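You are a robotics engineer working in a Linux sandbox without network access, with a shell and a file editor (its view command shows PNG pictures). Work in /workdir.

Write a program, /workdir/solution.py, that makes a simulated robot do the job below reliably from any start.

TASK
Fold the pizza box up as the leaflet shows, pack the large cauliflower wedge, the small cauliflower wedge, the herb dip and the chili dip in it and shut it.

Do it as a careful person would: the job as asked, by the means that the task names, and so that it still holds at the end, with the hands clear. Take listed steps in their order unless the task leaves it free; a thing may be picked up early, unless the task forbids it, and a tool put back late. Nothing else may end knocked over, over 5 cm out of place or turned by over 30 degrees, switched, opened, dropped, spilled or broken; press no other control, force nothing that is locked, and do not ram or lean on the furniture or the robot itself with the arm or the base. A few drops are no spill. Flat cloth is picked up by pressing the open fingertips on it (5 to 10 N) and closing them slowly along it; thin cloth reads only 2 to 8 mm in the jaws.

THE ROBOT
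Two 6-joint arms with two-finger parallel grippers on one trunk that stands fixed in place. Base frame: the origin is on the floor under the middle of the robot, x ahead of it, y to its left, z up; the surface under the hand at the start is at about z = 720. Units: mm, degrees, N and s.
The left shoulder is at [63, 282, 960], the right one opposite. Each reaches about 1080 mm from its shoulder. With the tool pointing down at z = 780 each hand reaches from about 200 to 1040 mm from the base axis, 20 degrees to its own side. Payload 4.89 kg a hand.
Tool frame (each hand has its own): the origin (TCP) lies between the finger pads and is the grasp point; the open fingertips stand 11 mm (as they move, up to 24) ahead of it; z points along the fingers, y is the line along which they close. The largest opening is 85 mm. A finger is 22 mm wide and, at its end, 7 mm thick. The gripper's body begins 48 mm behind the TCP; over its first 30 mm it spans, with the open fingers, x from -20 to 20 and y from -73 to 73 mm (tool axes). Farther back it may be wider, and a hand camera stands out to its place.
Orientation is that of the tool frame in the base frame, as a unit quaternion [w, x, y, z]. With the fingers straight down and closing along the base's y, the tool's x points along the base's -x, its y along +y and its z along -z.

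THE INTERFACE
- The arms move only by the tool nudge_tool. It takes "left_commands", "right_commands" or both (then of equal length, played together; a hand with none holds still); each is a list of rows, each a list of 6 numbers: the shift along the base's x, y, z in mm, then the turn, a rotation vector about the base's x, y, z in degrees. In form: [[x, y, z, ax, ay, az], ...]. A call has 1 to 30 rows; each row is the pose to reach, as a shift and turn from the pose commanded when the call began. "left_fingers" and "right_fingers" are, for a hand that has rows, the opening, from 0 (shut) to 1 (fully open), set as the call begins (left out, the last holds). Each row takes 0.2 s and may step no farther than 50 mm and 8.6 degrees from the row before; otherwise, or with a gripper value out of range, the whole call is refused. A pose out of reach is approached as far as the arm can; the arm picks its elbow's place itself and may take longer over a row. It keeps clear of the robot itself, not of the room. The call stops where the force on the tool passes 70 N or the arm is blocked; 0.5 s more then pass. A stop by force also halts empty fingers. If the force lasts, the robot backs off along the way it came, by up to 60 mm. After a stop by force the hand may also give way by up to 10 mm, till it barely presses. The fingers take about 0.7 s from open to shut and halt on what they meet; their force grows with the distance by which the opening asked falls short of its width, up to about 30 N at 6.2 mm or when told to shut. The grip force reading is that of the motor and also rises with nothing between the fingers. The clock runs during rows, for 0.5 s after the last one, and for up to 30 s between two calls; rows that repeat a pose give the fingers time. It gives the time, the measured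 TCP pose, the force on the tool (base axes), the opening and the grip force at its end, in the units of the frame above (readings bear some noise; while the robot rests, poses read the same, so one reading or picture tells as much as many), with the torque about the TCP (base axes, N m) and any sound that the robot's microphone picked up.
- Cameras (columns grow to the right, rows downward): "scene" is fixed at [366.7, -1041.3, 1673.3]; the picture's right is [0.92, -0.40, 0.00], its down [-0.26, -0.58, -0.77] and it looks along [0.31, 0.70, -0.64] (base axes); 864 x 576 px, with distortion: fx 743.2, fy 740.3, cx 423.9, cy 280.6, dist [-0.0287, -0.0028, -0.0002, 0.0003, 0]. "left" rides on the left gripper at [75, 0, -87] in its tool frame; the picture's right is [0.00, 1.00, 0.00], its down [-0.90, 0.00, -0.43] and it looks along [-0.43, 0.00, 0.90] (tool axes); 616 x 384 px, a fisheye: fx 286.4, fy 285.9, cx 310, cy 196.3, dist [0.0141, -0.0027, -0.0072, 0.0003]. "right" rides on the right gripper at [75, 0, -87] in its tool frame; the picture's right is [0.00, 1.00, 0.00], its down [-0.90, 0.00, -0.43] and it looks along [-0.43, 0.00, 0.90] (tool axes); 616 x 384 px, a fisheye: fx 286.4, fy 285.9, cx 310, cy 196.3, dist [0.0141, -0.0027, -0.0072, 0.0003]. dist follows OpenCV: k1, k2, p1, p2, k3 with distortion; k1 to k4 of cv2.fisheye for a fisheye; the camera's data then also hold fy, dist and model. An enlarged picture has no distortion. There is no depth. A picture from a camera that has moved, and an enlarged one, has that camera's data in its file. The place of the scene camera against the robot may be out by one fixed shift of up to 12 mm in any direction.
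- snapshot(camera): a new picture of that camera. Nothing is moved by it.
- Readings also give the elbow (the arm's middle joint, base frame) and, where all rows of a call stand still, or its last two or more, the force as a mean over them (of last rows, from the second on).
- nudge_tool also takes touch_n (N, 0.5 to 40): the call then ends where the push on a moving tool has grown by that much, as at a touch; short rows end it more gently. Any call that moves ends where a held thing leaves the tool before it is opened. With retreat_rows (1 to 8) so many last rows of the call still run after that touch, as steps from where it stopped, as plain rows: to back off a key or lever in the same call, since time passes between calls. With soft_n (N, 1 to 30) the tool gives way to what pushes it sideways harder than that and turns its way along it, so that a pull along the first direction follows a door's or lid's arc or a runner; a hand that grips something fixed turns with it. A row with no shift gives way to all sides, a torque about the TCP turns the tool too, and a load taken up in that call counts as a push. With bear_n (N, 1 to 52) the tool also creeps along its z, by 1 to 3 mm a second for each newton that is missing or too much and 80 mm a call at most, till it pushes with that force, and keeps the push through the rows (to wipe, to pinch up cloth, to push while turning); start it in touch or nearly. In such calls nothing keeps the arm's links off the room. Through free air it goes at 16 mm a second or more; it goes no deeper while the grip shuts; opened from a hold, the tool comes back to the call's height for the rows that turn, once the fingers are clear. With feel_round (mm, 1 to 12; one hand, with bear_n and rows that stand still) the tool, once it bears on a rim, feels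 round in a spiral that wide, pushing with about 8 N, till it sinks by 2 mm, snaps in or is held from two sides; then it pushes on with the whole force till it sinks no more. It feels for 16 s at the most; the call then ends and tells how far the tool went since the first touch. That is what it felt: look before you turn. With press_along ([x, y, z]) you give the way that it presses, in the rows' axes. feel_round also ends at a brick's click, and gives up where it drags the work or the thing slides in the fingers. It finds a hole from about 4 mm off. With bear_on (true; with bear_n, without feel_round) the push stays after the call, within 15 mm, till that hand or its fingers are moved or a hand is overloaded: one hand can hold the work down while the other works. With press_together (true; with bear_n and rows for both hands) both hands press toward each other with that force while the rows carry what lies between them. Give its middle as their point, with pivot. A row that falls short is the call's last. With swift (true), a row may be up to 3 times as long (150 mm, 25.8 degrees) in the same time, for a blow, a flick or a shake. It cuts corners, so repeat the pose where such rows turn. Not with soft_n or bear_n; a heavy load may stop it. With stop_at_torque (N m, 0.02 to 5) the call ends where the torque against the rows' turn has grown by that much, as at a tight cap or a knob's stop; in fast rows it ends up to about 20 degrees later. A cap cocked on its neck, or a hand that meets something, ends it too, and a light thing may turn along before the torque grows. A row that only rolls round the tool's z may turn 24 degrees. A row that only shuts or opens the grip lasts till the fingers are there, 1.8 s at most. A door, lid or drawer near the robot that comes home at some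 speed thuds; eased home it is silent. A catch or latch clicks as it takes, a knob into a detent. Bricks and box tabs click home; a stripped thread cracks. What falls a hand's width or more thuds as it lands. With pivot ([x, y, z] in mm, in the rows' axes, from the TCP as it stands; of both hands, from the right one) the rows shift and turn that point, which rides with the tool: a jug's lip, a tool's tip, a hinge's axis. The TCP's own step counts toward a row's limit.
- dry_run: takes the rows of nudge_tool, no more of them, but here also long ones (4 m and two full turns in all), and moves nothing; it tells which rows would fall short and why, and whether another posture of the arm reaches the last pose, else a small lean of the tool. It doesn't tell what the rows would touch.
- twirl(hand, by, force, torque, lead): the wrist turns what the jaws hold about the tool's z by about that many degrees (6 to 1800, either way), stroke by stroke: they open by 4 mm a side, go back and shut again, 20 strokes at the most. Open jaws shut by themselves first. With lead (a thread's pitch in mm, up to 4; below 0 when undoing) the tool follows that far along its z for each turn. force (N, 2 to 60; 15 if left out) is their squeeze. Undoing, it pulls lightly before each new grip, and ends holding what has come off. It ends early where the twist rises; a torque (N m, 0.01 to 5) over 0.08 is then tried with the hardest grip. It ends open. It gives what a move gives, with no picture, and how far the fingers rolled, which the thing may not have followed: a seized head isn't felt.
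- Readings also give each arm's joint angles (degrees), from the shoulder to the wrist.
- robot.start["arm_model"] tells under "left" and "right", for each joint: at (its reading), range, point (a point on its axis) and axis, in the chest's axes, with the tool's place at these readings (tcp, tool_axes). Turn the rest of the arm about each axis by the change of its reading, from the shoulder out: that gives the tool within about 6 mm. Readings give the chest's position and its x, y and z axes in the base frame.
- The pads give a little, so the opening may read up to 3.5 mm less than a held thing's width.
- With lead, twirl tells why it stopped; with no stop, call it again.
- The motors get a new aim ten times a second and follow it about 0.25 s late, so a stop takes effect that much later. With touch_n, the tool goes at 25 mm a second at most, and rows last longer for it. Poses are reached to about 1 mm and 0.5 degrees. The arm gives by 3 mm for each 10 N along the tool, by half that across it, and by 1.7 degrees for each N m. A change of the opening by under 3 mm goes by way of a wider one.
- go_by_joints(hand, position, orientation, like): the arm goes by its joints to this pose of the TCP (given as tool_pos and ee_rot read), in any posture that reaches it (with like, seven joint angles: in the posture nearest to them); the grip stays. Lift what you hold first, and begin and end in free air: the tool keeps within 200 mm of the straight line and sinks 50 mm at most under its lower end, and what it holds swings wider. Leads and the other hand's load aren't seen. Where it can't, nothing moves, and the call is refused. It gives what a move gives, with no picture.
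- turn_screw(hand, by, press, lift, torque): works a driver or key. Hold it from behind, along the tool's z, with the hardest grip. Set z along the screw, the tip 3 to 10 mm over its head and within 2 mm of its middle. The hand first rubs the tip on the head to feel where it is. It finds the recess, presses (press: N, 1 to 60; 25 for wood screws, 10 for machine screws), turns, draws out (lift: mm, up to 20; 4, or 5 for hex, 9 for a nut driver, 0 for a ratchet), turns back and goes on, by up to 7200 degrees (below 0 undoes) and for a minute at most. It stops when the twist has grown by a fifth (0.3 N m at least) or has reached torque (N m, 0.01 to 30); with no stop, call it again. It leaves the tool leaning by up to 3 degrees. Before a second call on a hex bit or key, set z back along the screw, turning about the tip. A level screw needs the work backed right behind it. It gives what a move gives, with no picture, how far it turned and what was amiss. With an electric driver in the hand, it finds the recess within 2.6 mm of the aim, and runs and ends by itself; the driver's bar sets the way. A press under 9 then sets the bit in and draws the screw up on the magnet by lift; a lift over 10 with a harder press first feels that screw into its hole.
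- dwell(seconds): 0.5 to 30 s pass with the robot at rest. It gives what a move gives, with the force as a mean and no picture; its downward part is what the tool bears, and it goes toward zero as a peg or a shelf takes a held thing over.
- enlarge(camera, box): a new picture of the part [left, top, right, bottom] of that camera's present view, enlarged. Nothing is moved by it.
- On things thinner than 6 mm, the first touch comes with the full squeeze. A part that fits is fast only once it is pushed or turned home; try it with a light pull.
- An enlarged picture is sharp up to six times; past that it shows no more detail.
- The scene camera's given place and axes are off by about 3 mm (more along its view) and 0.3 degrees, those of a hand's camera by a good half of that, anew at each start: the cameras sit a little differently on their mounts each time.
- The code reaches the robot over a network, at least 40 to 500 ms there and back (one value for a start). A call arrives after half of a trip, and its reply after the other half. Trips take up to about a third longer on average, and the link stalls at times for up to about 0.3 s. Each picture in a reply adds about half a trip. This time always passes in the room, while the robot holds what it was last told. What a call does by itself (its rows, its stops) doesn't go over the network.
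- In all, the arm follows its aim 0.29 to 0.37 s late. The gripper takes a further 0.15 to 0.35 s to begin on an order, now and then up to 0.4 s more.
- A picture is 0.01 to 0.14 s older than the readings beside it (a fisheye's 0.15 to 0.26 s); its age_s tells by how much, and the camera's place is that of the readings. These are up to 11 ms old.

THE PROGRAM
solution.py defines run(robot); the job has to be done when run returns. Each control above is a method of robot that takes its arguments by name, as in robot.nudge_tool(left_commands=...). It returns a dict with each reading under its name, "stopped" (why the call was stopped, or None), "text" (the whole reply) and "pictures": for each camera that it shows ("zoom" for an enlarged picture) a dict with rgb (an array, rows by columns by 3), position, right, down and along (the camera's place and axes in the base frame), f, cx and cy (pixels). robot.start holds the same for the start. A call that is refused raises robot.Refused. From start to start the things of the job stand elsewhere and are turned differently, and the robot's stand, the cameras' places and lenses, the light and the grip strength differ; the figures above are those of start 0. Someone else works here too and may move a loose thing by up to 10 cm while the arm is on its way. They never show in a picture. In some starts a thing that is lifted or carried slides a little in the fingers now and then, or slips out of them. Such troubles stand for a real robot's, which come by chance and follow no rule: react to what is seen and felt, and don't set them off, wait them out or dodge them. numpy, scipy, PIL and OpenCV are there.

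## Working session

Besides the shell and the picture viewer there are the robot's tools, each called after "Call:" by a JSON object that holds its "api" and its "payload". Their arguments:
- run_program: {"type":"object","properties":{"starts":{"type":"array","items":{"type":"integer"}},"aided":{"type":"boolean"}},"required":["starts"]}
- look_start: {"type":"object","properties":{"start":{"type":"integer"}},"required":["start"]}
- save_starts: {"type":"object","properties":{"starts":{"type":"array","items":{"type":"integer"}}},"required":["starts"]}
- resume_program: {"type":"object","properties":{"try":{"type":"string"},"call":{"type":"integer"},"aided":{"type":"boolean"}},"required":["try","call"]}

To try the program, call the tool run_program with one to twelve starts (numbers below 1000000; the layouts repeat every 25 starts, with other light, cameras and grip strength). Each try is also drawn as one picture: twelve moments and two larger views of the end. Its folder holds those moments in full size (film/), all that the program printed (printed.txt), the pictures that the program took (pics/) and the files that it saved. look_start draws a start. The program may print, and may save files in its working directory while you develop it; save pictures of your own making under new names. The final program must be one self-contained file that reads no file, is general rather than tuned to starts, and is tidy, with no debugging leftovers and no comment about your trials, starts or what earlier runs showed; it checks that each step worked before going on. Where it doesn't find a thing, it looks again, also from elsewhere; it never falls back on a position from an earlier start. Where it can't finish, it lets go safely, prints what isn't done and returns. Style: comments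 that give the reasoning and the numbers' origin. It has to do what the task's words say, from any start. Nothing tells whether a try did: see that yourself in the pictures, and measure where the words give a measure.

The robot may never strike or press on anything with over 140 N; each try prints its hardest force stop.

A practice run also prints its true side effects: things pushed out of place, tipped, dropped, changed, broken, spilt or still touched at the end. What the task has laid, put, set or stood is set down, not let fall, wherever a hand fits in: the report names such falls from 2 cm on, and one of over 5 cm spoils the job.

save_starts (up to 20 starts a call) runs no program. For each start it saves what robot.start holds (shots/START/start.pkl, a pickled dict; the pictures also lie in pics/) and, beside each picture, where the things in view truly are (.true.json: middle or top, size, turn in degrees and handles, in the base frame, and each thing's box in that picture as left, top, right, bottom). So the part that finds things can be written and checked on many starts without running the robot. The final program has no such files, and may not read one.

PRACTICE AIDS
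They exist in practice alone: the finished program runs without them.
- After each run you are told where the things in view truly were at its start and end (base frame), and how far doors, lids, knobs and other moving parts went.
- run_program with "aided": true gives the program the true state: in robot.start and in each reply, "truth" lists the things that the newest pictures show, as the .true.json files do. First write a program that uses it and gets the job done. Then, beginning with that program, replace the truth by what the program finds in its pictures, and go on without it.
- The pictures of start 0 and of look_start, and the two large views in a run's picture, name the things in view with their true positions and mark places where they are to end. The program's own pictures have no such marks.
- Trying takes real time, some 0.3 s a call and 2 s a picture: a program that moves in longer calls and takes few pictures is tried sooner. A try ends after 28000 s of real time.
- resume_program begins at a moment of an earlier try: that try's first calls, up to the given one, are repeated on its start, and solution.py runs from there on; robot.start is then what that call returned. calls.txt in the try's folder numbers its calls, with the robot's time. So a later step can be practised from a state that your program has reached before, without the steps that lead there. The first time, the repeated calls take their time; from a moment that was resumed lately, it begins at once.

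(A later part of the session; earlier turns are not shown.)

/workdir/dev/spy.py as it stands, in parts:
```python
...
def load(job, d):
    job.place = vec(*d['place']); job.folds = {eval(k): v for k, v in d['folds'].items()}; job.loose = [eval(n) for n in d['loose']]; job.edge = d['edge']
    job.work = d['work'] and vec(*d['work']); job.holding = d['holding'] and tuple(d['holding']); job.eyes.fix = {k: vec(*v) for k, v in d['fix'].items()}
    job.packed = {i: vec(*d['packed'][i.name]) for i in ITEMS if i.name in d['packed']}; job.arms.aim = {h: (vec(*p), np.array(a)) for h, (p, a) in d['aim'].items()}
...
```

```bash
cd /workdir; cat src/50_pack.py; cat dev/spy.py dev/build.py dev/lg.sh
```

```text
class Job(Folder):
    """Packing and shutting."""

    FLOOR = 4     # height of the pan's floor; the box's is 1 mm lower
    ZONE = (-88, -90), (88, 86)   # the part of the base that the wings and the flap leave free

    def __init__(self, robot):
        super().__init__(robot)
        self.found = {}     # item: its place in the base frame, as last seen
        self.packed = {}    # item: its place in the box frame
        self.taken = None   # the pose at which the thing in the left hand was picked up

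    # ---- finding the things

    def in_box(self, place):
        return vec(*self.to_box(vec(*place[:2], TABLE))[:2], place[2] - self.place[2])

    def in_base(self, place):
        return vec(*self.to_base((*place[:2], 0))[:2], place[2] + self.place[2])

    def outlines(self, but):
        """Base-frame outlines of all things whose place is known, but one."""
        places = {**self.found, **{item: self.in_base(p) for item, p in self.packed.items()}}
        return [item.outline(place) for item, place in places.items() if item is not but]

    def spot(self, view, item, middle, reach):
        low = np.maximum(middle[:2] - reach, (self.edge - 30, -np.inf))
        # What shows is a dip's lid, and a wedge's whole body.
        z = TABLE + self.FLOOR + (18 if item.round else 11)
        return self.eyes.spot(view, item, low, middle[:2] + reach, z, self.outlines(item))

    def survey(self, item):
        """Look for the things still to pack: to the left of the box, in it, and round about."""
        wanted = [other for other in ITEMS if other not in self.packed]
        best = {}
        self.rise((LEFT,))
        for u, v, yaw in ((130, 410, -90), (0, 20, -90), (180, 480, -90), (40, 270, -90),
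                          (120, 400, 0), (150, 150, 0)):
            self.go(LEFT, self.at((u, v, 250), yaw), gap=OPEN, rest=2)
            view = self.arms.picture(LEFT)
            self.found = {}
            for other in wanted:
                place = self.spot(view, other, self.to_base((u, v, 0)), vec(320, 240))
                if place is not None:
                    self.found[other] = place
            if item in self.found and len(self.found) > len(best):
                best = self.found
            # Seen alone, the small wedge could pass for the large one.
            if item in best and all(other in best for other in wanted if other.colour is item.colour):
                break
        self.found = best
        if item not in best:
            raise Trouble('it is nowhere to be seen')

    # ---- picking and putting

    @staticmethod
    def fingers(waist, yaw, gap, thick, wide):
        """Level outline points of both fingers, `thick` behind their pads, for a grasp."""
        points = [(a * wide / 2, b * (gap / 2 + thick)) for a in (-1, 0, 1) for b in (-1, 1)]
        return waist + np.array(points) @ rot(0, 0, yaw)[:2, :2].T

    def grasp(self, item, place):
        """The best way to take the item: its cost, its yaw and its lean, in the box frame."""
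        u, v, head = self.in_box(place)
        waist = vec(u, v) + polar(item.waist, head)
        # The arm pivots at (60, 420) with its wrist 134 mm to the side, and reaches 916 mm with
        # the hand upright (arm_model); leaning, the hand gains 4 mm a degree.
        away = place[:2] - (60, 420)
        lean = -polar(max(0, np.sqrt(away @ away - 134 ** 2) - 905) / 4, heading(away) - self.place[2])
        others = [np.float32([self.to_box(vec(*p, TABLE))[:2] for p in o]) for o in self.outlines(item)]
        ways = []
        for yaw in range(-135, 45, 15) if item.round else [(head + 135) % 180 - 135]:
            room = min([-cv2.pointPolygonTest(o, tuple(map(float, p)), True) for o in others
                        for p in self.fingers(waist, yaw, item.width + 14, 5, 22)] + [8])
            # At the height of the walls' tops the knuckles stand 31 mm out behind the pads.
            knuckles = np.abs(self.fingers(waist, yaw, item.width + 14, 31, 40)).max(1)
            walls = max(0, knuckles.max() - 100 if max(abs(u), abs(v)) < 104 else 110 - knuckles.min())
            cost = 5 * (8 - room) + 3 * walls + 2 * abs(lean @ polar(1, yaw + 90)) + abs(yaw + 90) / 45
            ways.append((cost, yaw, waist, lean))
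        return min(ways, key=lambda way: way[0])

    def slot(self, item, head):
        """The free place nearest to the item's own slot: (u, v, the hand's yaw).  head is the
        item's heading against the hand's yaw."""
        taken = np.ones((400, 400), np.uint8)
        for other, place in self.packed.items():
            cv2.fillPoly(taken, [np.round(other.outline(place)[:, ::-1] + 200).astype(np.int32)], 0)
        room = cv2.distanceTransform(taken, cv2.DIST_L2, 5)
        middles = grid((-66, -66), (67, 67), 2, 0)[..., :2].reshape(-1, 1, 2)
        best = np.inf, None
        for yaw, extra in ((-90, 0), (0, 25)):
            waist = polar(item.waist, yaw + head)
            body = middles + rim(item.outline(vec(0, 0, yaw + head)))[0][:, :2]
            hand = middles + self.fingers(waist, yaw, item.width + 7, 9, 22)
            knuckles = middles + self.fingers(waist, yaw, item.width + 7, 31, 40)
            cells = np.round(np.hstack([middles, body, hand]) + 200).astype(int)
            clear = room[cells[..., 0], cells[..., 1]].min(1)
            fits = ((clear > 1.5) & (abs(knuckles) < 98.5).all((1, 2))
                    & ((body > self.ZONE[0]) & (body < self.ZONE[1])).all((1, 2)))
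            cost = norm(middles[:, 0] - item.slot, axis=1) + 3 * np.maximum(0, 6 - clear) + extra
            cost[~fits] = np.inf
            if cost.min() < best[0]:
                best = cost.min(), (*middles[cost.argmin(), 0], yaw)
        if best[1] is None:
            raise Trouble('there is no room for it in the box')
        return best[1]

    def pick(self, item):
        """Take the item after a last look from close above.  Returns its place in the box and the
        hand's pose for setting it down there."""
        def pose():
            # Leaning along its closing line, the hand has one fingertip lower than the other.
            low = item.width / 2 * sin(abs(lean @ polar(1, yaw + 90)))
            return self.at((*waist, self.FLOOR + max(item.tips, low + 1.5)), yaw, lean, tip(item.width))

        _, yaw, waist, lean = self.grasp(item, self.found[item])
        self.over(LEFT, raised(pose(), 90), OPEN)
        self.arms.wait(0.5)
        place = self.spot(self.arms.picture(LEFT), item, self.found[item], 90)
        if place is None or norm(place[:2] - self.found[item][:2]) > 20:
            raise Trouble('it has been moved')
        _, yaw, waist, lean = self.grasp(item, place)
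        head = self.in_box(place)[2] - yaw
        u, v, end_yaw = self.slot(item, head)
        self.go(LEFT, *[raised(pose(), z) for z in (90, 90, 55, 36, 26)], gap=item.width + 14, rest=2)
        if self.go(LEFT, pose(), step=5, touch_n=4):
            if self.arms.pose(LEFT)[0][2] > pose()[0][2] + 7:
                raise Trouble('a finger came down on something')
            self.go(LEFT, self.shifted(LEFT, 0, 0, 4))
        self.taken = self.arms.aim[LEFT]
        if abs(self.arms.grip(LEFT, item.width - 12) - item.width + 2) > 7:
            raise Trouble('it is not in the fingers')
        self.arms.carrying = True
        # The pads square the thing to themselves, so only the lean across them is kept.
        kept = polar(lean @ polar(1, yaw), end_yaw)
        tips = self.where(LEFT, tip(item.width))[2] - 1
        target = vec(u, v, end_yaw + head)
        return target, self.at((*target[:2] + polar(item.waist, target[2]), tips), end_yaw, kept,
                               tip(item.width))

    def set_down(self, pose, highest):
        """Lower what the left hand holds till it stands, then open a little and rise."""
        self.go(LEFT, raised(pose, 45), raised(pose, 30), raised(pose, 23), step=25)
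        stands = self.go(LEFT, raised(pose, -10), step=4, touch_n=3)
        if not stands or self.arms.pose(LEFT)[0][2] > pose[0][2] + highest:
            raise Trouble('it did not come to stand on the base')
        self.arms.carrying, self.taken = False, None
        self.arms.grip(LEFT, self.arms.gap(LEFT) + 8)
        self.go(LEFT, self.shifted(LEFT, 0, 0, 12), self.shifted(LEFT, 0, 0, 80), step=25)

    def is_inside(self, item, place):
        """Whether it lies clear of the lid's wings and flap, which need 6 mm at the walls."""
        outline = item.outline(place)
        return bool(((outline > vec(*self.ZONE[0]) - 5) & (outline < vec(*self.ZONE[1]) + 7)).all())

    def pack(self, item):
        if self.holding or self.where(RIGHT, tip(0))[1] > -300:
            self.rise((LEFT, RIGHT))
            self.go(RIGHT, self.viewpoint(RIGHT, -380))
            self.look(LEFT, v={LEFT: -20})
        self.survey(item)
        place = self.in_box(self.found[item])
        # A thing that has slipped into the box is put right if the fingers can get round it.
        if self.is_inside(item, place) and (norm(place[:2] - item.slot) < 12
                                            or self.grasp(item, self.found[item])[0] > 30):
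            self.packed[item] = place
            return
        target, end = self.pick(item)
        width = self.arms.gap(LEFT)
        # It travels low over the pan and rises only before the wall, 58 mm high, to pass it.
        path = [raised(self.taken, 12), raised(self.taken, 40 if place[1] > 200 else 78)]
        if place[1] > 200:
            before = end[0] + self.axes() @ vec(0, 185 - target[1], 0), end[1]
            path += [raised(before, 42), raised(before, 78)]
        self.go(LEFT, *path, raised(end, 78), step=25, turn=6, rest=1)
        if self.arms.gap(LEFT) < width - 6:
            raise Trouble('it slipped out of the fingers')
        before = self.place
        if self.locate([self.arms.picture(RIGHT)]) and norm(self.place - before) > 8:
            raise Trouble('the box has been moved')
        self.place = before
        # It may have slid down in the fingers by up to 14 mm; another thing's top is 20 mm up.
        self.set_down(end, 15)
        del self.found[item]
        view, = self.look(LEFT, v={LEFT: 20}, yaws=ACROSS)
        place = self.spot(view, item, self.in_base(target), 80)
        if place is None or not self.is_inside(item, self.in_box(place)):
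            raise Trouble('it does not lie where it was put')
        self.packed[item] = self.in_box(place)

    # ---- step 9

    def raise_lid(self):
        """Set the back wall's crease again, so that the lid stays off the table by itself."""
        self.pinch_flap()
        self.carry_lid((3, 6, 56), (10, 11, 52), (20, 12, 50), (35, 12, 48), (50, 12, 47),
                       (65, 12, 46), (77, 12, 46), (88, 14, 44), rest=3)
        self.arms.wait(5)
        self.carry_lid((65, 12, 46), (45, 4, 55), (26, 0, 59), rest=2)
        self.drop_flap(26, 0, 59)
        self.folds.update(back=21, lid=6)
        self.loose += [name for name in ('back', 'lid') if name not in self.loose]

    def astride(self, lean, lower=(-108.5, 45)):
        """The open right hand round the box's back corner: the lower fingertip backs the wall, and
        the upper one brings the lid down as the hand rights itself (55 degrees open at a lean of
        60, 17 at 25, shut at 9)."""
        return self.at((0, *vec(*lower) + polar(OPEN / 2, lean)), 0, (0, -lean), tip(OPEN))

    def behind(self, v, z, lean=63):
        return self.at((0, v, z), 0, (0, -lean), tip(0) + (0, 7, 0))

    def swing_lid(self):
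        """Get the shut fingers under the lid's end, push it upright and open them round the
        corner.  The finger must lie low, or the lid slides off it."""
        self.go(RIGHT, self.behind(-400, max(190, self.top() + 40), 15), self.behind(-420, 120, 45),
                self.behind(-395, 70), self.behind(*lid_point(10, 0, 178, 1.5)), gap=0, rest=1)
        self.folds.update(back=60, lid=30)
        self.go(RIGHT, *[self.behind(*lid_point(*p, 1.5)) for p in (
            (20, 0, 178), (32, 2, 180), (45, 6, 180), (58, 12, 175), (70, 18, 150), (78, 22, 110))],
            step=22)
        self.go(RIGHT, self.astride(62, lid_point(78, 24, 105, 4) - polar(OPEN, 62)), gap=OPEN, step=12)
        self.go(RIGHT, self.astride(62, (-118, 48)), self.astride(60), step=15)
        self.go(RIGHT, self.astride(45), turn=4, rest=2)
        # The creases alone push back with 2 to 3 N; much more is a wing on top of a side wall.
        if norm(self.force(RIGHT)) > 12:
            raise Trouble('a wing does not go in')

    def tuck(self, depth):
        """Bend the flap in behind the front wall, lower the lid on it and press the lid home."""
        def pose(v, z):
            return self.at((0, v, z), -90, (0, 10), tip(55) - (11, 0, 0))

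        if self.holding:
            self.arms.unload(LEFT)
            self.holding = None
        self.go(LEFT, self.shifted(LEFT, 0, 30, 0), pose(140, 66), gap=55, step=20)
        self.go(RIGHT, self.astride(25), turn=4, rest=2)
        self.go(LEFT, pose(depth, 65), step=8, rest=2)
        self.go(RIGHT, self.astride(14), turn=2, rest=2)
        self.go(LEFT, pose(125, 68), step=10)
        self.over(LEFT, self.at((0, 75, 100), -90, (0, 10), tip(55)), 55, height=135)
        # A flap that is inside lets the lid down to the walls' height without force.
        self.go(LEFT, self.shifted(LEFT, 0, 0, -41.5), step=5, touch_n=12)
        return self.where(LEFT, tip(55))[2] < 62

    def shut(self):
        self.hold(LEFT, 103, z=58.5, force=22)
        for _ in range(3):
            if lid_point(self.folds.get('back', 0), self.folds.get('lid', 0), 203)[1] > 65:
                break
            self.raise_lid()
            self.look(RIGHT, measure={'back': range(0, 51, 5)})
        else:
            raise Trouble('the lid falls back on the table')
        self.swing_lid()
        for depth in (93, 89, 85):
            if self.tuck(depth):
                break
            self.go(LEFT, self.shifted(LEFT, 0, 0, 50), self.shifted(LEFT, 0, 60, 50), step=15)
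        else:
            raise Trouble('the flap does not go in')
        self.arms.wait(6)
        self.go(RIGHT, self.shifted(RIGHT, 0, -10, 40), step=10)
        self.go(LEFT, self.shifted(LEFT, 0, 0, 40), step=10)
        self.folds.update(back=89, lid=91, flap=88)
        self.loose = []
        self.rise((LEFT, RIGHT))
        self.arms.wait(3)
        self.look(LEFT, RIGHT, measure={'lid': (91, 84, 77, 70, 55, 40)})
        if self.folds['lid'] < 88:
            raise Trouble('the lid springs open')

    # ---- all of it

    def let_go(self):
        """Put back what is carried, open the hands and lift them clear."""
        if self.taken is not None:
            taken, self.taken, held = self.taken, None, self.arms.carrying and self.arms.gap(LEFT) > 36
            self.arms.carrying = False
            if held:
                self.go(LEFT, self.lifted(LEFT, taken[0][2] - TABLE + 78), raised(taken, 78), step=25)
                self.set_down(taken, 25)
        for hand in (LEFT, RIGHT):
            if self.arms.gap(hand) < 60 and self.holding != hand:
                self.arms.grip(hand, self.arms.gap(hand) + 12)
        self.rise((LEFT, RIGHT))

    def steps(self):
        """What is to be done, in the task's order: (name, action, number of tries)."""
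        return [('lay the blank out', self.set_out, 3),
                ('fold the sides up', self.sides, 2),
                ('fold the ears in', self.ears, 2),
                ('fold and lock the front wall', self.front, 3),
                ('raise the back wall', self.back_up, 3),
                ("fold the lid's wings and flap", self.lid_parts, 2),
                *[(f'pack the {item.name}', lambda item=item: self.pack(item), 6) for item in ITEMS],
                ('shut the box', self.shut, 3)]

    def attempt(self, name, action, tries):
        for _ in range(tries):
            try:
                action()
                return True
            except Trouble as trouble:
                print(f'Could not {name}: {trouble}.')
            try:
                self.let_go()
            except Trouble as trouble:
                print(f'Letting go: {trouble}.')
        return False


def run(robot):
    job = Job(robot)
    steps = job.steps()
    for done, step in enumerate(steps):
        if not job.attempt(*step):
            print('Not done: ' + '; '.join(name for name, _, _ in steps[done:]) + '.')
            return
    print('The box is folded, packed and shut.')

# ---------------- development only
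import sys, json, traceback
np.set_printoptions(precision=1, suppress=True, linewidth=220)
class Spy:
    def __init__(s, robot):
        s.r = robot; s.start = robot.start; s.Refused = robot.Refused; s.n = CALL0; s.f = open('log.txt', 'w'); s.prev = {}; s.job = None; s.T = {}; s.fits = []
    def log(s, t): s.f.write(t + '\n'); s.f.flush()
    def who(s):
        out = []; f = sys._getframe(2)
        while f and f.f_code.co_name not in ('attempt', 'run'):
            if f.f_code.co_name not in ('move', 'go', '<lambda>', '<listcomp>', 'call'): out.append(f.f_code.co_name)
            f = f.f_back
        return '<'.join(out[:3])
    def truth(s, r):
        T = {t['name'].replace('pizza box ', ''): t for t in r.get('truth') or []}
        if not T: return
        s.T.update(T); b = T.get('pizza box', {})
        ab = lambda n: ''.join(w[0] for w in n.split()).upper() + ('d' if n == 'lid' else '')
        ch = ' '.join(f"{ab(n)}={t['now']:.1f}" for n, t in sorted(T.items()) if 'now' in t and 'door' not in n and abs(t['now'] - s.prev.get(n, 0)) > 0.6)
        s.prev.update({n: t['now'] for n, t in T.items() if 'now' in t})
        for n, t in T.items():
            if ('wedge' in n or 'dip' in n or 'pan' in n) and (t['centre'], t['yaw'], t['tilt']) != s.prev.get(n):
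                s.prev[n] = (t['centre'], t['yaw'], t['tilt']); ch += f" {n[:7]}{s.prev[n]}"
        s.log(f"      TRUE box {b.get('centre')} {round(b['yaw'] % 360 - 180) if b else ''} tilt {b.get('tilt')} | {ch}")
    def __getattr__(s, name):
        def call(**kw):
            r = getattr(s.r, name)(**kw); s.n += 1; j = s.job
            t = f"#{s.n} {r.get('t', 0):.0f}s {s.who()}"
            if name == 'nudge_tool':
                for h in (LEFT, RIGHT):
                    if h + '_commands' in kw:
                        p = vec(*r[h + '_tool_pos']); aim = j.arms.aim[h][0] + kw[h + '_commands'][-1][:3]
                        t += f" {h[0].upper()}{j.to_box(p)} e{(p - aim) @ j.axes()} F{vec(*r[h + '_contact_force']) @ j.axes()} g{r[h + '_finger_gap']}"
                st = r['stopped'] or ''; t += ' TOUCH' if 'as was asked' in st else ' ' + st[:110]
            if name == 'nudge_tool' and any(w in r['text'] for w in ('short', 'reach')): t += ' TEXT ' + ' '.join(l for l in r['text'].split('\n') if 'short' in l or 'reach' in l)[:400] + str([k for k in r if not k.startswith(('left', 'right', 'chest'))]) + str(r['left_joint angles']) + str(r['right_joint angles'])
            if r.get('heard'): t += f" HEARD {r['heard']}"
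            s.log(t.replace('  ', ' ').replace('[ ', '['))
            if name == 'snapshot': s.truth(r)
            return r
        return call
def dump(job):
    f = lambda d: {repr(k): float(v) for k, v in d.items()}
    return dict(place=job.place.tolist(), folds=f(job.folds), loose=[repr(n) for n in job.loose], edge=job.edge and float(job.edge), work=None if job.work is None else job.work.tolist(), holding=job.holding,
                fix={k: v.tolist() for k, v in job.eyes.fix.items()}, packed={i.name: p.tolist() for i, p in job.packed.items()},
                aim={h: (p.tolist(), a.tolist()) for h, (p, a) in job.arms.aim.items()})
def load(job, d):
    job.place = vec(*d['place']); job.folds = {eval(k): v for k, v in d['folds'].items()}; job.loose = [eval(n) for n in d['loose']]; job.edge = d['edge']
    job.work = d['work'] and vec(*d['work']); job.holding = d['holding'] and tuple(d['holding']); job.eyes.fix = {k: vec(*v) for k, v in d['fix'].items()}
    job.packed = {i: vec(*d['packed'][i.name]) for i in ITEMS if i.name in d['packed']}; job.arms.aim = {h: (vec(*p), np.array(a)) for h, (p, a) in d['aim'].items()}
def run(robot):
    spy = Spy(robot); job = spy.job = Job(spy)
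    if STATE: load(job, STATE)
    loc, fit, spot = job.locate, job.eyes.fit, job.eyes.spot
    def fit2(*a, **k):
        r = fit(*a, **k); spy.fits.append(r); spy.tally = r[2]
        if k.get('cameras'): spy.log(f"      CAL {r[0]} {spy.tally} {job.eyes.fix[LEFT][:3]} {job.eyes.fix[LEFT][3:].round(2).tolist()} {job.eyes.fix[RIGHT][:3]} {job.eyes.fix[RIGHT][3:].round(2).tolist()}")
        return r
    def loc2(*a, **k):
        spy.fits = []; ok = loc(*a, **k); n = len(spy.fits) // 2; b = max((spy.fits[n - 1], spy.fits[-1]), key=lambda r: r[2][0]); spy.tally = b[2]; sh = lambda n: n if isinstance(n, str) else n[0] + ''.join('-+'[x > 0] for x in n[1:])
        spy.log(f"      SEEN {'' if ok else 'FAILED'} {job.place} {spy.tally} " + ' '.join(f'{sh(n)}={v:.0f}' for n, v in b[1].items() if n in job.loose or (len(a) > 1 and a[1] and n in a[1]))); return ok
    def spot2(view, item, *a, **k):
        p = spot(view, item, *a, **k); spy.log(f"      SPOT {item.name[:7]} {p}"); return p
    job.locate, job.eyes.fit, job.eyes.spot = loc2, fit2, spot2
    HOOK(job, spy)
    for i, step in enumerate(job.steps()):
        if not FIRST <= i <= LAST: continue
        spy.log(f'STEP {i} call {spy.n} ' + json.dumps(dump(job)))
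        if not job.attempt(*step):
            print('FAILED', step[0]); break
    else:
        print('ok'); spy.log(f'STEP {min(i, LAST) + 1} call {spy.n} ' + json.dumps(dump(job)))
"""build.py final | dev [LAST] | res RUN STEP [LAST]   (dev/hook.py, if it exists, defines HOOK)"""
import sys,glob,json,os
src=''.join(open(f).read() for f in sorted(glob.glob('/workdir/src/*.py')))
mode=sys.argv[1]
if mode!='final':
    state,first,call=None,0,0; rest=sys.argv[2:]
    if mode=='res':
        run=glob.glob(f'/workdir/runs/{sys.argv[2]}' + ('' if '_' in sys.argv[2] else '_*'))[0]; first=int(sys.argv[3]); rest=sys.argv[4:]
        f=glob.glob(run+'/**/log.txt',recursive=True)[0]
        l=[l for l in open(f) if l.startswith(f'STEP {first} ')][0].split(' ',4); call=int(l[3]); state=json.loads(l[4]); print(os.path.basename(run),'call',call)
    hook=open('/workdir/dev/hook.py').read() if os.path.exists('/workdir/dev/hook.py') else 'def HOOK(job, spy): pass\n'
    src+=f'\nSTATE={state!r}\nFIRST={first}\nLAST={int(rest[0]) if rest else 99}\nCALL0={call}\n'+open('/workdir/dev/spy.py').read()+hook
open('/workdir/solution.py','w').write(src); compile(src,'s','exec')
#!/bin/bash
# lg.sh RUN [pattern]  : compact log
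f=$(ls -d /workdir/runs/$1_*${START:-}/log.txt 2>/dev/null)
for x in $f; do echo "== $x"; sed -e 's/^\(STEP [0-9]* call [0-9]*\).*/\1/' -e 's/stopped in row/STOP/' -e 's/the held thing left the tool.*/lost/' $x | grep -v 'picture<' | grep -E "${2:-.}" | cut -c1-${W:-170}; done
```

```bash
cd /workdir; for s in 3 4 5 6 7 9 10 11; do echo "--- $s"; cat runs/052_start$s/printed.txt | tail -8; done; START=start7 W=330 dev/lg.sh 052 | tail -60
```

```text
--- 3
ok
--- 4
Could not pack the herb dip: it is not in the fingers.
ok
--- 5
Could not pack the large cauliflower wedge: it is not in the fingers.
Could not pack the large cauliflower wedge: it is not in the fingers.
Could not pack the large cauliflower wedge: it is not in the fingers.
ok
--- 6
ok
--- 7
Could not fold the ears in: a pose is out of reach.
Could not fold the ears in: a pose is out of reach.
FAILED fold the ears in
--- 9
ok
--- 10
ok
--- 11
Could not pack the herb dip: a finger came down on something.
ok
#57 116s bend<crease<sides R[25.6 -54.9 42.7] e[2. 0.1 4.5] F[4.9 1.1 6.3] g85.7 
#58 117s bend<crease<sides R[22.9 -54.8 39.5] e[3. 0.2 8.3] F[4.3 -1.8 12.8] g85.7 
#59 118s bend<crease<sides R[22.3 -54.6 37.3] e[3.3 0.4 8.6] F[4.3 -0.7 12.5] g85.7 
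#60 125s wait<bend<crease
#61 127s bend<crease<sides R[81.6 -56.4 103.7] e[-0.6 -1.4 0.4] F[0.4 0.4 0.1] g85.4 
#62 128s rise<look<crease R[82.7 -54.8 119.4] e[0.6 0.5 -0.6] F[0.7 0.2 0.4] g85.4 
#63 132s look<crease<sides R[39.7 -160.1 236.1] e[0.5 -0.1 1.1] F[0.7 0.7 -0.6] g85.4 
      TRUE box [725.0, -111.0, 721.0] -1 tilt 0 | LBE=-12.4 LFE=-12.4 LS=86.8
      SEEN  [ 725.2 -112.7   -1. ] [241 248] ear--=23 ear-+=-14 side-=87 ear+-=-14 ear++=-12 side+=88
STEP 2 call 64
#65 136s over<ear<ears R[-146.1 -141.2  34.4] e[-0.6 0.1 0.1] F[-0.5 0.2 -0.2] g0.1 
#66 143s ear<ears R[-67. -80.3 33.5] e[1.5 -0.7 -0.1] F[0.4 -1.2 0.3] g0.1 
#67 149s wait<ear<ears
#68 152s ear<ears R[-64.8 -119.8  32.9] e[-0.1 0.2 -1. ] F[1. -0.8 -0.7] g0.1 
#69 155s ear<ears R[-130.8 -70.  107.7] e[0.2 -0. -0.8] F[-0.5 -0.1 -0.5] g0.1 
#70 156s over<ear<ears R[-131.  -70.6 109.1] e[-0. -0.6 -0.9] F[0.2 0. -0.8] g0.1 
#71 161s over<ear<ears R[144.8 -144.7  35.2] e[-0.1 -0.  0.9] F[-0.4 -0. -0.8] g0.1 
#72 167s ear<ears R[67.1 -79.2 34.1] e[-1.3 0.3 0.5] F[-0.3 -0.3 0.4] g0.1 
#73 174s wait<ear<ears
#74 176s ear<ears R[65.4 -120.1  34.5] e[0.7 -0.  0.6] F[0.3 0.4 -0.2] g0.1 
#75 180s ear<ears R[131.5 -70.5 108.1] e[0.5 -0.5 -0.4] F[0.6 -0.6 0. ] g0.1 
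#76 181s rise<look<ears R[130.3 -70.1 120.6] e[-0.8 0.  0.6] F[-0.3 -0.2 -0.3] g0.1 
#77 184s look<ears R[39.9 -160.8 235.3] e[0.1 -0.8 0.3] F[-0.1 -0.2 0.7] g84.9 
      TRUE box [725.0, -111.0, 721.0] -1 tilt 0 | LBE=85.0 RBE=84.4
      SEEN  [ 726.1 -112.5   -1.1] [267 271] ear--=87 ear-+=-14 side-=87 ear+-=87 ear++=-12 side+=88
#79 187s unload<rise<hold L[-2.6 53.4 27.8] e[0.3 -0.8 -4.4] F[0.6 -0.2 -0.4] g55.3 STOP 7 (left hand): lost
#80 189s unload<rise<hold L[-3.3 54.3 33.1] e[-0.4 0.1 0.9] F[0.5 -0.1 -0.3] g55.3 
#81 190s rise<hold<ears L[-3.  55.8 120. ] e[0.1 1.6 0. ] F[0.5 -0.4 0.5] g55.3 
#82 193s hold<ears L[39.4 130.1 236.2] e[0.5 0.1 1.2] F[-0.1 0.4 0.5] g85.3 
#83 199s over<hold<ears R[-0.8 -48.6 32.6] e[-0.8 -0.3 -0.4] F[-1.1 -0.3 0. ] g55.2 
#84 201s feel<hold<ears R[-0.4 -48.8 25.8] e[-0.2 -0.4 12.9] F[0.4 -1.1 0.8] g55.2 TOUCH
#85 203s bear<hold<ears R[0.7 -48.5 24.3] e[0.9 -0.1 -1.5] F[-4.1 4.3 40.2] g57.7 
#86 206s look<hold<ears L[39.1 130.3 235.4] e[0.2 0.3 0.4] F[-0.5 -1.1 -0.7] g85.3 
      TRUE box [725.0, -111.0, 721.0] -1 tilt 0 | 
      SEEN  [ 725.6 -112.    -0.9] [238 274] ear-+=-14 side-=88 ear++=-13 side+=88
#88 209s over<ear<ears L[-144.9 140.2  34.8] e[0.6 -1.1 0.5] F[0.3 0.2 -0.3] g0.2 
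#89 216s ear<ears L[-67.8 79.  33.9] e[0.6 -0.5 0.3] F[1.1 0. -0.3] g0.2 
#90 222s wait<ear<ears
#91 225s ear<ears L[-64.5 121.2 34.5] e[0.1 1.1 0.6] F[-0.1 0.4 0.5] g0.2 
#92 228s ear<ears L[-131.9  69.7 108.4] e[-0.9 -0.3 -0.1] F[-0.3 -0.3 -0.8] g0.2 
#93 229s over<ear<ears L[-131.3  69.  110.2] e[-0. -0.9 0.2] F[-0.4 0.6 1.1] g0.2 
#94 232s over<ear<ears L[137.9 144. 109.3] e[-7. -0.7 75. ] F[-0.1 0.3 0. ] g0.2 TEXT left hand out of reach, approached as far as the arm can: row 10 (row 10: joint 3 at its end (1 is at the shoulder); short by 8.0 mm and 2.0 degrees)['stopped', 'text', 't', 'truth', 'pictures'][16.8, 79.9, 0.0, 3.7, 78.2, 88.4, -144.4][1.8, 46
#95 234s grip<let_go L[137.7 143.6 109.3] e[-0.2 -0.4 0. ] F[-0.  0.5 -0.6] g11.9 
#96 237s grip<let_go R[0.9 -47.3 18.5] e[0.8 1.5 15. ] F[-3.6 7.9 25.7] g74.2 
#97 239s unload<rise<let_go R[-0.7 -50.2 25.1] e[-0.9 -1.3 -1.4] F[-0.7 -0.2 -0.5] g84.0 STOP 6 (right hand): lost
#98 240s unload<rise<let_go R[-0.1 -49.3 27.1] e[-0.3 -0.4 0.6] F[-0.4 -0.8 0.8] g70.1 
#99 243s rise<let_go L[137.1 143.5 119. ] e[-0.7 -0.4 -1. ] F[0.2 -0.1 0.1] g11.9 R[0.4 -48.5 121.8] e[0.3 0.5 1.8] F[0.2 -0.8 0.1] g70.1 
#100 248s hold<ears L[39.9 129.6 234.9] e[0.5 -0.4 -0.1] F[-0.1 -0.2 0.4] g85.5 
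#101 250s over<hold<ears R[-0.8 -48.1 32.9] e[-0.8 0.3 -0.1] F[0.9 0. -0.4] g55.2 
#102 252s feel<hold<ears R[-0.4 -48.5 25.7] e[-0.2 -0.2 12.7] F[0.2 0.1 1.3] g55.2 TOUCH
#103 254s bear<hold<ears R[0.5 -48.1 24.3] e[0.7 0.3 -1.4] F[-6.7 1.6 40.8] g58.2 
#104 257s look<hold<ears L[39.5 130.3 234.4] e[0.1 0.3 -0.6] F[-0.1 0.9 0.3] g85.5 
      TRUE box [725.0, -113.0, 721.0] -1 tilt 0 | RFE=86.2
      SEEN  [ 725.8 -113.1   -0.8] [247 284] side-=88 ear++=-13 side+=88
#106 262s over<ear<ears L[137.2 143.7 119.2] e[-7.8 -1. 84.9] F[-0.4 0.4 -0.3] g0.0 TEXT left hand out of reach, approached as far as the arm can: row 20 (row 20: joint 3 at its end (1 is at the shoulder); short by 4.0 mm and 3.0 degrees)['stopped', 'text', 't', 'truth', 'pictures'][16.7, 80.4, 0.0, 1.3, 76.4, 87.8, -135.3][1.9,
#107 264s grip<let_go L[136.8 143.2 119. ] e[-0.4 -0.5 -0.2] F[-0.2 -0.5 -1.5] g12.1 
#108 267s grip<let_go R[-0.2 -44.8 18.6] e[0.3 2.5 15.1] F[-4.1 6.1 27.4] g74.3 
#109 269s unload<rise<let_go R[-0.5 -46.8 24.4] e[0.1 0.5 -2.2] F[-1.3 0.3 0.2] g84.9 STOP 5 (right hand): lost
#110 270s unload<rise<let_go R[0.4 -47.4 26. ] e[1. -0.1 -0.6] F[0.7 0. 0.4] g70.8 
#111 271s rise<let_go R[1.2 -49.7 120.4] e[1.5 -2.4 0.4] F[-0.4 -0.1 0.5] g70.8 
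```

```bash
cd /workdir; ls shots | head -30; python3 -c "
import pickle,glob,numpy as np
np.set_printoptions(precision=1,suppress=True,linewidth=200)
for s in range(12):
    d=pickle.load(open(f'shots/{s}/start.pkl','rb'))
    print(s,d['chest position'],d['left_tool_pos'],d['right_tool_pos'])
d=pickle.load(open(f'shots/0/start.pkl','rb'))
print(d.keys())
import json
print(json.dumps(d['arm_model']))
"; cat dev/off.py; ls dev
```

```text
0
1
10
11
2
3
4
5
6
7
8
9
0 [0.0, -0.1, 959.9] [600.1, 299.5, 1044.2] [538.1, -156.8, 1027.5]
1 [0.1, 0.0, 960.1] [560.9, 324.7, 1017.6] [662.5, -147.8, 1020.4]
2 [0.1, -0.1, 960.1] [509.3, 350.6, 981.5] [538.8, -154.8, 992.7]
3 [-0.1, 0.0, 960.0] [510.6, 360.4, 1011.3] [562.5, -213.6, 997.3]
4 [-0.2, -0.1, 959.9] [548.9, 348.4, 1048.1] [539.6, -152.6, 1053.9]
5 [0.1, 0.1, 960.1] [553.2, 330.4, 1010.4] [546.1, -126.3, 1007.0]
6 [-0.2, 0.2, 960.0] [538.9, 282.5, 1026.6] [716.3, -254.3, 975.0]
7 [-0.0, -0.1, 959.9] [503.6, 346.7, 1018.4] [698.0, -224.9, 1002.9]
8 [-0.1, 0.2, 960.1] [533.6, 374.9, 968.6] [610.8, -107.5, 1060.3]
9 [-0.0, -0.1, 960.1] [587.5, 330.2, 1015.1] [529.2, -185.1, 1047.9]
10 [-0.1, 0.0, 960.0] [605.6, 332.7, 960.7] [641.2, -83.5, 993.3]
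11 [0.1, -0.1, 960.0] [537.3, 404.2, 1052.1] [542.2, -142.5, 1017.3]
dict_keys(['stopped', 'text', 't', 'left_tool_pos', 'left_ee_rot', 'left_contact_force', 'left_wrist_torque', 'left_finger_gap', 'left_grasp_force', 'left_joint angles', 'left_elbow', 'right_tool_pos', 'right_ee_rot', 'right_contact_force', 'right_wrist_torque', 'right_finger_gap', 'right_grasp_force', 'right_joint angles', 'right_elbow', 'chest position', 'chest axes', 'pictures', 'arm_model'])
{"left": {"at": [-1.45, 7.62, 0.0, 96.38, 104.01, 90.0, -1.47], "range": [[-170.0, 170.0], [-95.0, 112.0], [0.0, 0.0], [2.0, 164.0], [-66.0, 273.0], [-170.0, 170.0], [-175.0, 175.0]], "point": [[60.0, 420.0, 0.0], [63.5, 282.0, 0.0], [63.5, 282.0, 0.0], [116.6, 414.4, 421.2], [496.8, 424.1, 326.4], [500.0, 297.1, 326.4], [600.0, 299.6, 226.4]], "axis": [[0.0, 0.0, -1.0], [-0.0253, 0.9997, 0.0], [0.0, 0.0, 0.0], [-0.0253, 0.9997, 0.0], [0.0253, -0.9997, 0.0], [0.9997, 0.0253, 0.0], [0.0, 0.0, 1.0]], "slides": [false, false, false, false, false, false, false], "tcp": [600.0, 299.6, 84.3], "tool_axes": [[-1.0, 0.0004, 0.0], [0.0004, 1.0, 0.0], [0.0, 0.0, -1.0]]}, "right": {"at": [14.64, 7.24, 0.0, 99.34, 106.59, 89.99, 14.66], "range": [[-170.0, 170.0], [-95.0, 112.0], [0.0, 0.0], [2.0, 164.0], [-66.0, 273.0], [-170.0, 170.0], [-175.0, 175.0]], "point": [[60.0, -420.0, 0.0], [25.1, -286.5, 0.0], [25.1, -286.5, 0.0], [110.1, -399.7, 421.6], [473.6, -304.8, 309.7], [441.5, -181.9, 309.7], [538.2, -156.6, 209.7]], "axis": [[0.0, 0.0, 1.0], [-0.2527, 0.9675, 0.0], [0.0, 0.0, 0.0], [-0.2527, 0.9675, 0.0], [0.2527, -0.9675, 0.0], [-0.9675, -0.2527, -0.0001], [0.0, 0.0002, -1.0]], "slides": [false, false, false, false, false, false, false], "tcp": [538.2, -156.6, 67.7], "tool_axes": [[-1.0, 0.0004, 0.0], [0.0004, 1.0, 0.0002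], [0.0, 0.0002, -1.0]]}}
import glob,json,sys
exec(''.join(open(f).read() for f in sorted(glob.glob('/workdir/src/*.py'))))
np.set_printoptions(precision=2,suppress=True,linewidth=200)
from PIL import Image
def view(f):
    d=json.load(open(f[:-4]+'.json')); d['rgb']=np.array(Image.open(f).convert('RGB')); return View(f[:-4].split('_')[-1],d)
build.py
cam.py
e1.py
e2.py
lay.py
lg.sh
lib.py
mk.sh
mos.py
off.py
sheet.py
spy.py
steps.py
tab.py
tc.py
ti.py
ts.py
tv.py
```

```bash
cd /workdir; START=start5 W=200 dev/lg.sh 052 | sed -n '/STEP 6/,/STEP 7/p'
```

```text
STEP 6 call 216
#217 575s unload<rise<pack L[-2.7 -187.4  26. ] e[0.2 0.4 -6.4] F[1.4 -0.1 1.7] g54.7 STOP 7 (left hand): lost
#218 577s unload<rise<pack L[-3.5 -188.1  32.7] e[-0.6 -0.3 0.3] F[0.6 -0.1 -0.4] g54.7 
#219 578s rise<pack L[-0.5 -186.6 120. ] e[2.6 1.3 0. ] F[0.1 0.3 -0.3] g54.7 
#220 581s pack R[55.1 -377.1 232.9] e[0.1 2.9 -2.1] F[-0.4 -0.4 0.6] g84.5 
#221 584s look<pack L[46.7 -39.4 221.1] e[-8.3 -19.4 -13.9] F[0.1 -0.  0.1] g84.6 TEXT left hand out of reach, approached as far as the arm can: row 11 (row 11: joint 3 at its end (1 is at the shoulde
      TRUE box [706.0, -135.0, 721.0] 0 tilt 0 | 
      SEEN  [ 706.  -134.8    0.5] [197 230] flap=56 wing-=95 wing+=95
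#223 589s survey<pack L[129.2 409.1 249.2] e[-0.8 -0.9 -0.8] F[0. 0.5 0.4] g84.6 
      TRUE box [706.0, -135.0, 721.0] 0 tilt 0 | Ld=1.3
      SPOT large c [908.2 202.3  80. ]
      SPOT small c [822.4 215.6 260. ]
      SPOT herb di [728.8 271.    0. ]
      SPOT chili d [721.2 187.    0. ]
#225 592s over<pick<pack L[206.7 349.8 118.2] e[-1.2 -1.4 0.1] F[-0.6 -0.2 0.7] g84.6 
#226 594s wait<pick<pack
      TRUE box [706.0, -135.0, 721.0] 0 tilt 0 | 
      SPOT large c [907.2 213.3  90. ]
#228 597s pick<pack L[203.3 363.8 53.1] e[-1.  1.3 -1. ] F[-0.4 0.1 -0.2] g67.9 
#229 599s pick<pack L[204.4 361.8 27.9] e[0.2 -0.7 -0.2] F[-0.4 -0.6 0.4] g67.9 
#230 602s grip<pick<pack L[205.1 362.4 28. ] e[0.8 0.2 -0. ] F[0.4 0.1 0.4] g42.1 
#231 604s grip<let_go L[205.1 362.4 28. ] e[0.6 0.1 -0. ] F[0.  0.4 -0.2] g53.9 
#232 606s rise<let_go L[204.8 359.9 119.4] e[0.1 -2.4 -0.6] F[0. 0.1 0.4] g53.9 
#233 608s survey<pack L[128.4 409.2 249. ] e[-1.6 -0.8 -1. ] F[-0.5 0. -0.6] g84.8 
      TRUE box [706.0, -135.0, 721.0] 0 tilt 0 |  small c([907.0, 214.0, 734.0], 87.0, 0)
      SPOT large c [910.1 217.5  80. ]
      SPOT small c [822.4 215.6 260. ]
      SPOT herb di [728.8 271.    0. ]
      SPOT chili d [723.1 187.    0. ]
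#235 612s over<pick<pack L[210.5 366.4 115.7] e[0.5 -0. -2.4] F[0.2 -0.2 0.3] g84.8 
#236 613s wait<pick<pack
      TRUE box [706.0, -135.0, 721.0] 0 tilt 0 | 
      SPOT large c [906.1 209.5  90. ]
#238 616s pick<pack L[203.6 359.  54.5] e[0.5 0.2 0.4] F[-0.2 -1.  0.2] g68.2 
#239 619s pick<pack L[204.4 359.7 28.6] e[1.3 0.9 0.5] F[0.5 -0.2 -0.5] g68.2 
#240 621s grip<pick<pack L[204.3 359.7 28.7] e[0.8 0.7 0.5] F[-0.4 -0.3 -0.3] g42.3 
#241 624s grip<let_go L[204.3 359.7 28.6] e[0.6 0.5 0.3] F[0. 0.4 0.2] g54.0 
#242 625s rise<let_go L[204.8 358.6 120.1] e[1. -0.6 0.1] F[0.  0.2 -1.1] g54.0 
#243 628s survey<pack L[130.2 409.8 250.7] e[0.2 -0.2 0.7] F[0.5 -0.7 0.5] g84.5 
      TRUE box [706.0, -135.0, 721.0] 0 tilt 0 | 
      SPOT large c [906.3 209.9  80. ]
      SPOT small c [822.4 215.6 260. ]
      SPOT herb di [728.8 271.    0. ]
      SPOT chili d [721.2 187.    0. ]
#245 631s over<pick<pack L[206.3 360.1 119.5] e[0.2 1.3 1.4] F[-0.8 -0.3 0. ] g85.1 
#246 632s wait<pick<pack
      TRUE box [706.0, -135.0, 721.0] 0 tilt 0 | 
      SPOT large c [907.3 208.9  90. ]
#248 636s pick<pack L[204.1 358.4 53.9] e[-0.2 0.3 -0.2] F[-0.9 0.3 0.5] g67.9 
#249 638s pick<pack L[204. 357.5 28.2] e[-0.3 -0.6 0.1] F[-0. -0.7 0.9] g67.9 
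#250 640s grip<pick<pack L[204. 357.5 28.3] e[-0.3 -0.5 0.2] F[-0.1 -0.3 -0.1] g42.2 
#251 643s grip<let_go L[203.9 357.5 28.3] e[-0.3 -0.4 0.2] F[0.6 -0.3 -0.6] g53.8 
#252 645s rise<let_go L[203.7 357.5 119.6] e[-0.4 -0.3 -0.4] F[-0.6 -0.7 0.3] g53.8 
#253 647s survey<pack L[131.7 408.1 250.3] e[1.7 -1.9 0.3] F[0.1 -0.  0.3] g85.3 
      TRUE box [706.0, -135.0, 721.0] 0 tilt 0 |  small c([906.0, 214.0, 734.0], 87.0, 0)
      SPOT large c [822.4 221.3 266. ]
      SPOT small c [906.3 215.6  87. ]
      SPOT herb di [728.8 271.    0. ]
      SPOT chili d [723.1 187.    0. ]
#255 650s over<pick<pack L[118.4 339.8 120.4] e[0.3 0.6 2.3] F[-0.7 0.2 0.1] g85.3 
#256 652s wait<pick<pack
      TRUE box [706.0, -135.0, 721.0] 0 tilt 0 | 
      SPOT large c [822.4 221.3 265.5]
#258 655s pick<pack L[117.9 340.4 54. ] e[-0.1 1.2 -0.1] F[0.1 -0.2 0.9] g67.9 
#259 657s pick<pack L[116.7 339.  27. ] e[-1.2 -0.2 -1.1] F[-0.2 -0.4 -0.8] g67.9 
#260 659s grip<pick<pack L[116.8 338.8 27.6] e[-0.8 -0.4 -0.2] F[0.7 0.2 2.2] g51.7 
#261 665s pack L[-36.4 12.1 102.6] e[-0.4 2.2 -2. ] F[0.5 -0.3 0.4] g51.7 
      TRUE box [706.0, -135.0, 721.0] 0 tilt 0 |  large c([669.0, -104.0, 809.0], -90.0, 0)
      SEEN  [ 705.8 -135.3    0.6] [275 275] flap=65 wing-=94 wing+=95
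#263 668s set_down<pack L[-36.4  9.5 48.8] e[-0.4 -0.4 -0.8] F[-0.1 -0.3 -0.7] g51.7 
#264 670s set_down<pack L[-36.4  9.  27. ] e[-0.4 -0.9 10.4] F[0. 0.5 0. ] g51.7 TOUCH
#265 673s grip<set_down<pack L[-36.4  8.9 27. ] e[-0.4 -1. -0. ] F[-0. -0.2 0.2] g59.4 
#266 675s set_down<pack L[-35.5  8.4 107. ] e[0.6 -1.2 -0. ] F[0.4 -0.6 -0.2] g59.4 
#267 676s rise<look<pack L[-36.5  9.1 119.2] e[-0.5 -0.2 -0.8] F[-0.2 -0.3 -0.1] g59.4 
#268 678s look<pack L[-1.1 19.6 234.6] e[-1.1 -0.4 -0.4] F[0.4 -0.8 0.9] g85.2 
      TRUE box [706.0, -135.0, 721.0] 0 tilt 0 |  large c([669.0, -107.0, 733.0], -89.0, 0)
      SEEN  [ 706.5 -134.2    0.5] [288 332] flap=60 wing-=95 wing+=96
      SPOT large c [ 670.2 -109.5  268.5]
STEP 7 call 269
```

```bash
cd /workdir; ls runs/052_start5/pics | tail -60 | tr '\n' ' '; cat dev/ts.py; cat dev/sheet.py
```

```text
234_right.json 234_right.png 252_right.json 252_right.png 260_right.json 260_right.png 267_left.json 267_left.png 269_left.json 269_left.png 272_left.json 272_left.png 279_left.json 279_left.png 283_left.json 283_left.png 290_left.json 290_left.png 293_left.json 293_left.png 301_left.json 301_left.png 304_left.json 304_left.png 309_right.json 309_right.png 316_left.json 316_left.png 319_left.json 319_left.png 322_left.json 322_left.png 327_right.json 327_right.png 334_left.json 334_left.png 337_left.json 337_left.png 340_left.json 340_left.png 345_right.json 345_right.png 351_left.json 351_left.png 353_left.json 353_left.png 357_left.json 357_left.png 362_right.json 362_right.png 368_left.json 368_left.png 374_right.json 374_right.png 385_right.json 385_right.png 408_left.json 408_left.png 409_right.json 409_right.png """scores of true and false item matches on the left pictures of runs"""
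import re
src=''.join(open(f).read() for f in sorted(__import__('glob').glob('/workdir/src/*.py')))
exec(open('/workdir/dev/off.py').read())
exec(src.replace("return vec(*(low + cell * vec(*at)), a) if score > item.least else None","return vec(*(low + cell * vec(*at)), a, score)"))
res={(i.name[:5],k):[] for i in ITEMS for k in (0,1)}
for run in sorted(sum((glob.glob(f'/workdir/runs/{a}*') for a in sys.argv[1:]),[])):
    pics=sorted(p for p in glob.glob(run+'/pics/*.png') if not p.split('/')[-1].startswith('000')); L=open(run+'/log.txt').read().split('\n')
    idx=[i for i,l in enumerate(L) if 'picture<' in l]; pics=pics[-len(idx):]; T={}; e=Eyes()
    for i,p in zip(idx,pics):
        for n,c in re.findall(r'(large|small c|herb|chili)[^(\[]*\((\[[^\]]*\])',L[i+1]): T[n[:5].strip()]=vec(*eval(c))
        if 'pack' not in L[i] or 'left' not in p: continue
        v=view(p); v=View('left',v.data); oth=[]
        for it in ITEMS:
            r=e.spot(v,it,v.position[:2]-(320,280),v.position[:2]+(320,200),742 if it.round else 735,oth); t=T.get(it.name[:5].strip())
            if t is None: continue
            d=norm(r[:2]-t[:2]); ok=int(d<15); res[it.name[:5],ok].append((round(r[3],2),round(d,1),p[14:25]+p[-13:-9]))
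            if ok: oth.append(it.outline(r))
for (n,k),r in res.items():
    r.sort(reverse=not k); print(n,'true' if k else 'false',len(r),[(float(a),float(b),c) for a,b,c in r[:5]])
import sys,cv2,numpy as np
# sheet.py cols scale files...
cols=int(sys.argv[1]); s=float(sys.argv[2]); ims=[]
for f in sys.argv[3:]:
    i=cv2.imread(f); h,w=i.shape[:2]; k=min(616/w,384/h)*s
    i=cv2.resize(i,None,fx=k,fy=k,interpolation=cv2.INTER_AREA if k<1 else cv2.INTER_CUBIC)
    o=np.zeros((int(384*s)+1,int(616*s)+1,3),np.uint8); o[:i.shape[0],:i.shape[1]]=i
    cv2.putText(o,f.split('/')[-1][:-4],(3,14),0,0.5,(0,255,255),1); ims.append(o)
while len(ims)%cols: ims.append(ims[0]*0)
cv2.imwrite('/workdir/pics/a.png',np.vstack([np.hstack(ims[r:r+cols]) for r in range(0,len(ims),cols)]))
```

```bash
cd /workdir; p=runs/052_start5/pics; python3 dev/sheet.py 2 1.3 $p/269_left.png $p/272_left.png $p/301_left.png $p/304_left.png
```

```text
(no output)
```

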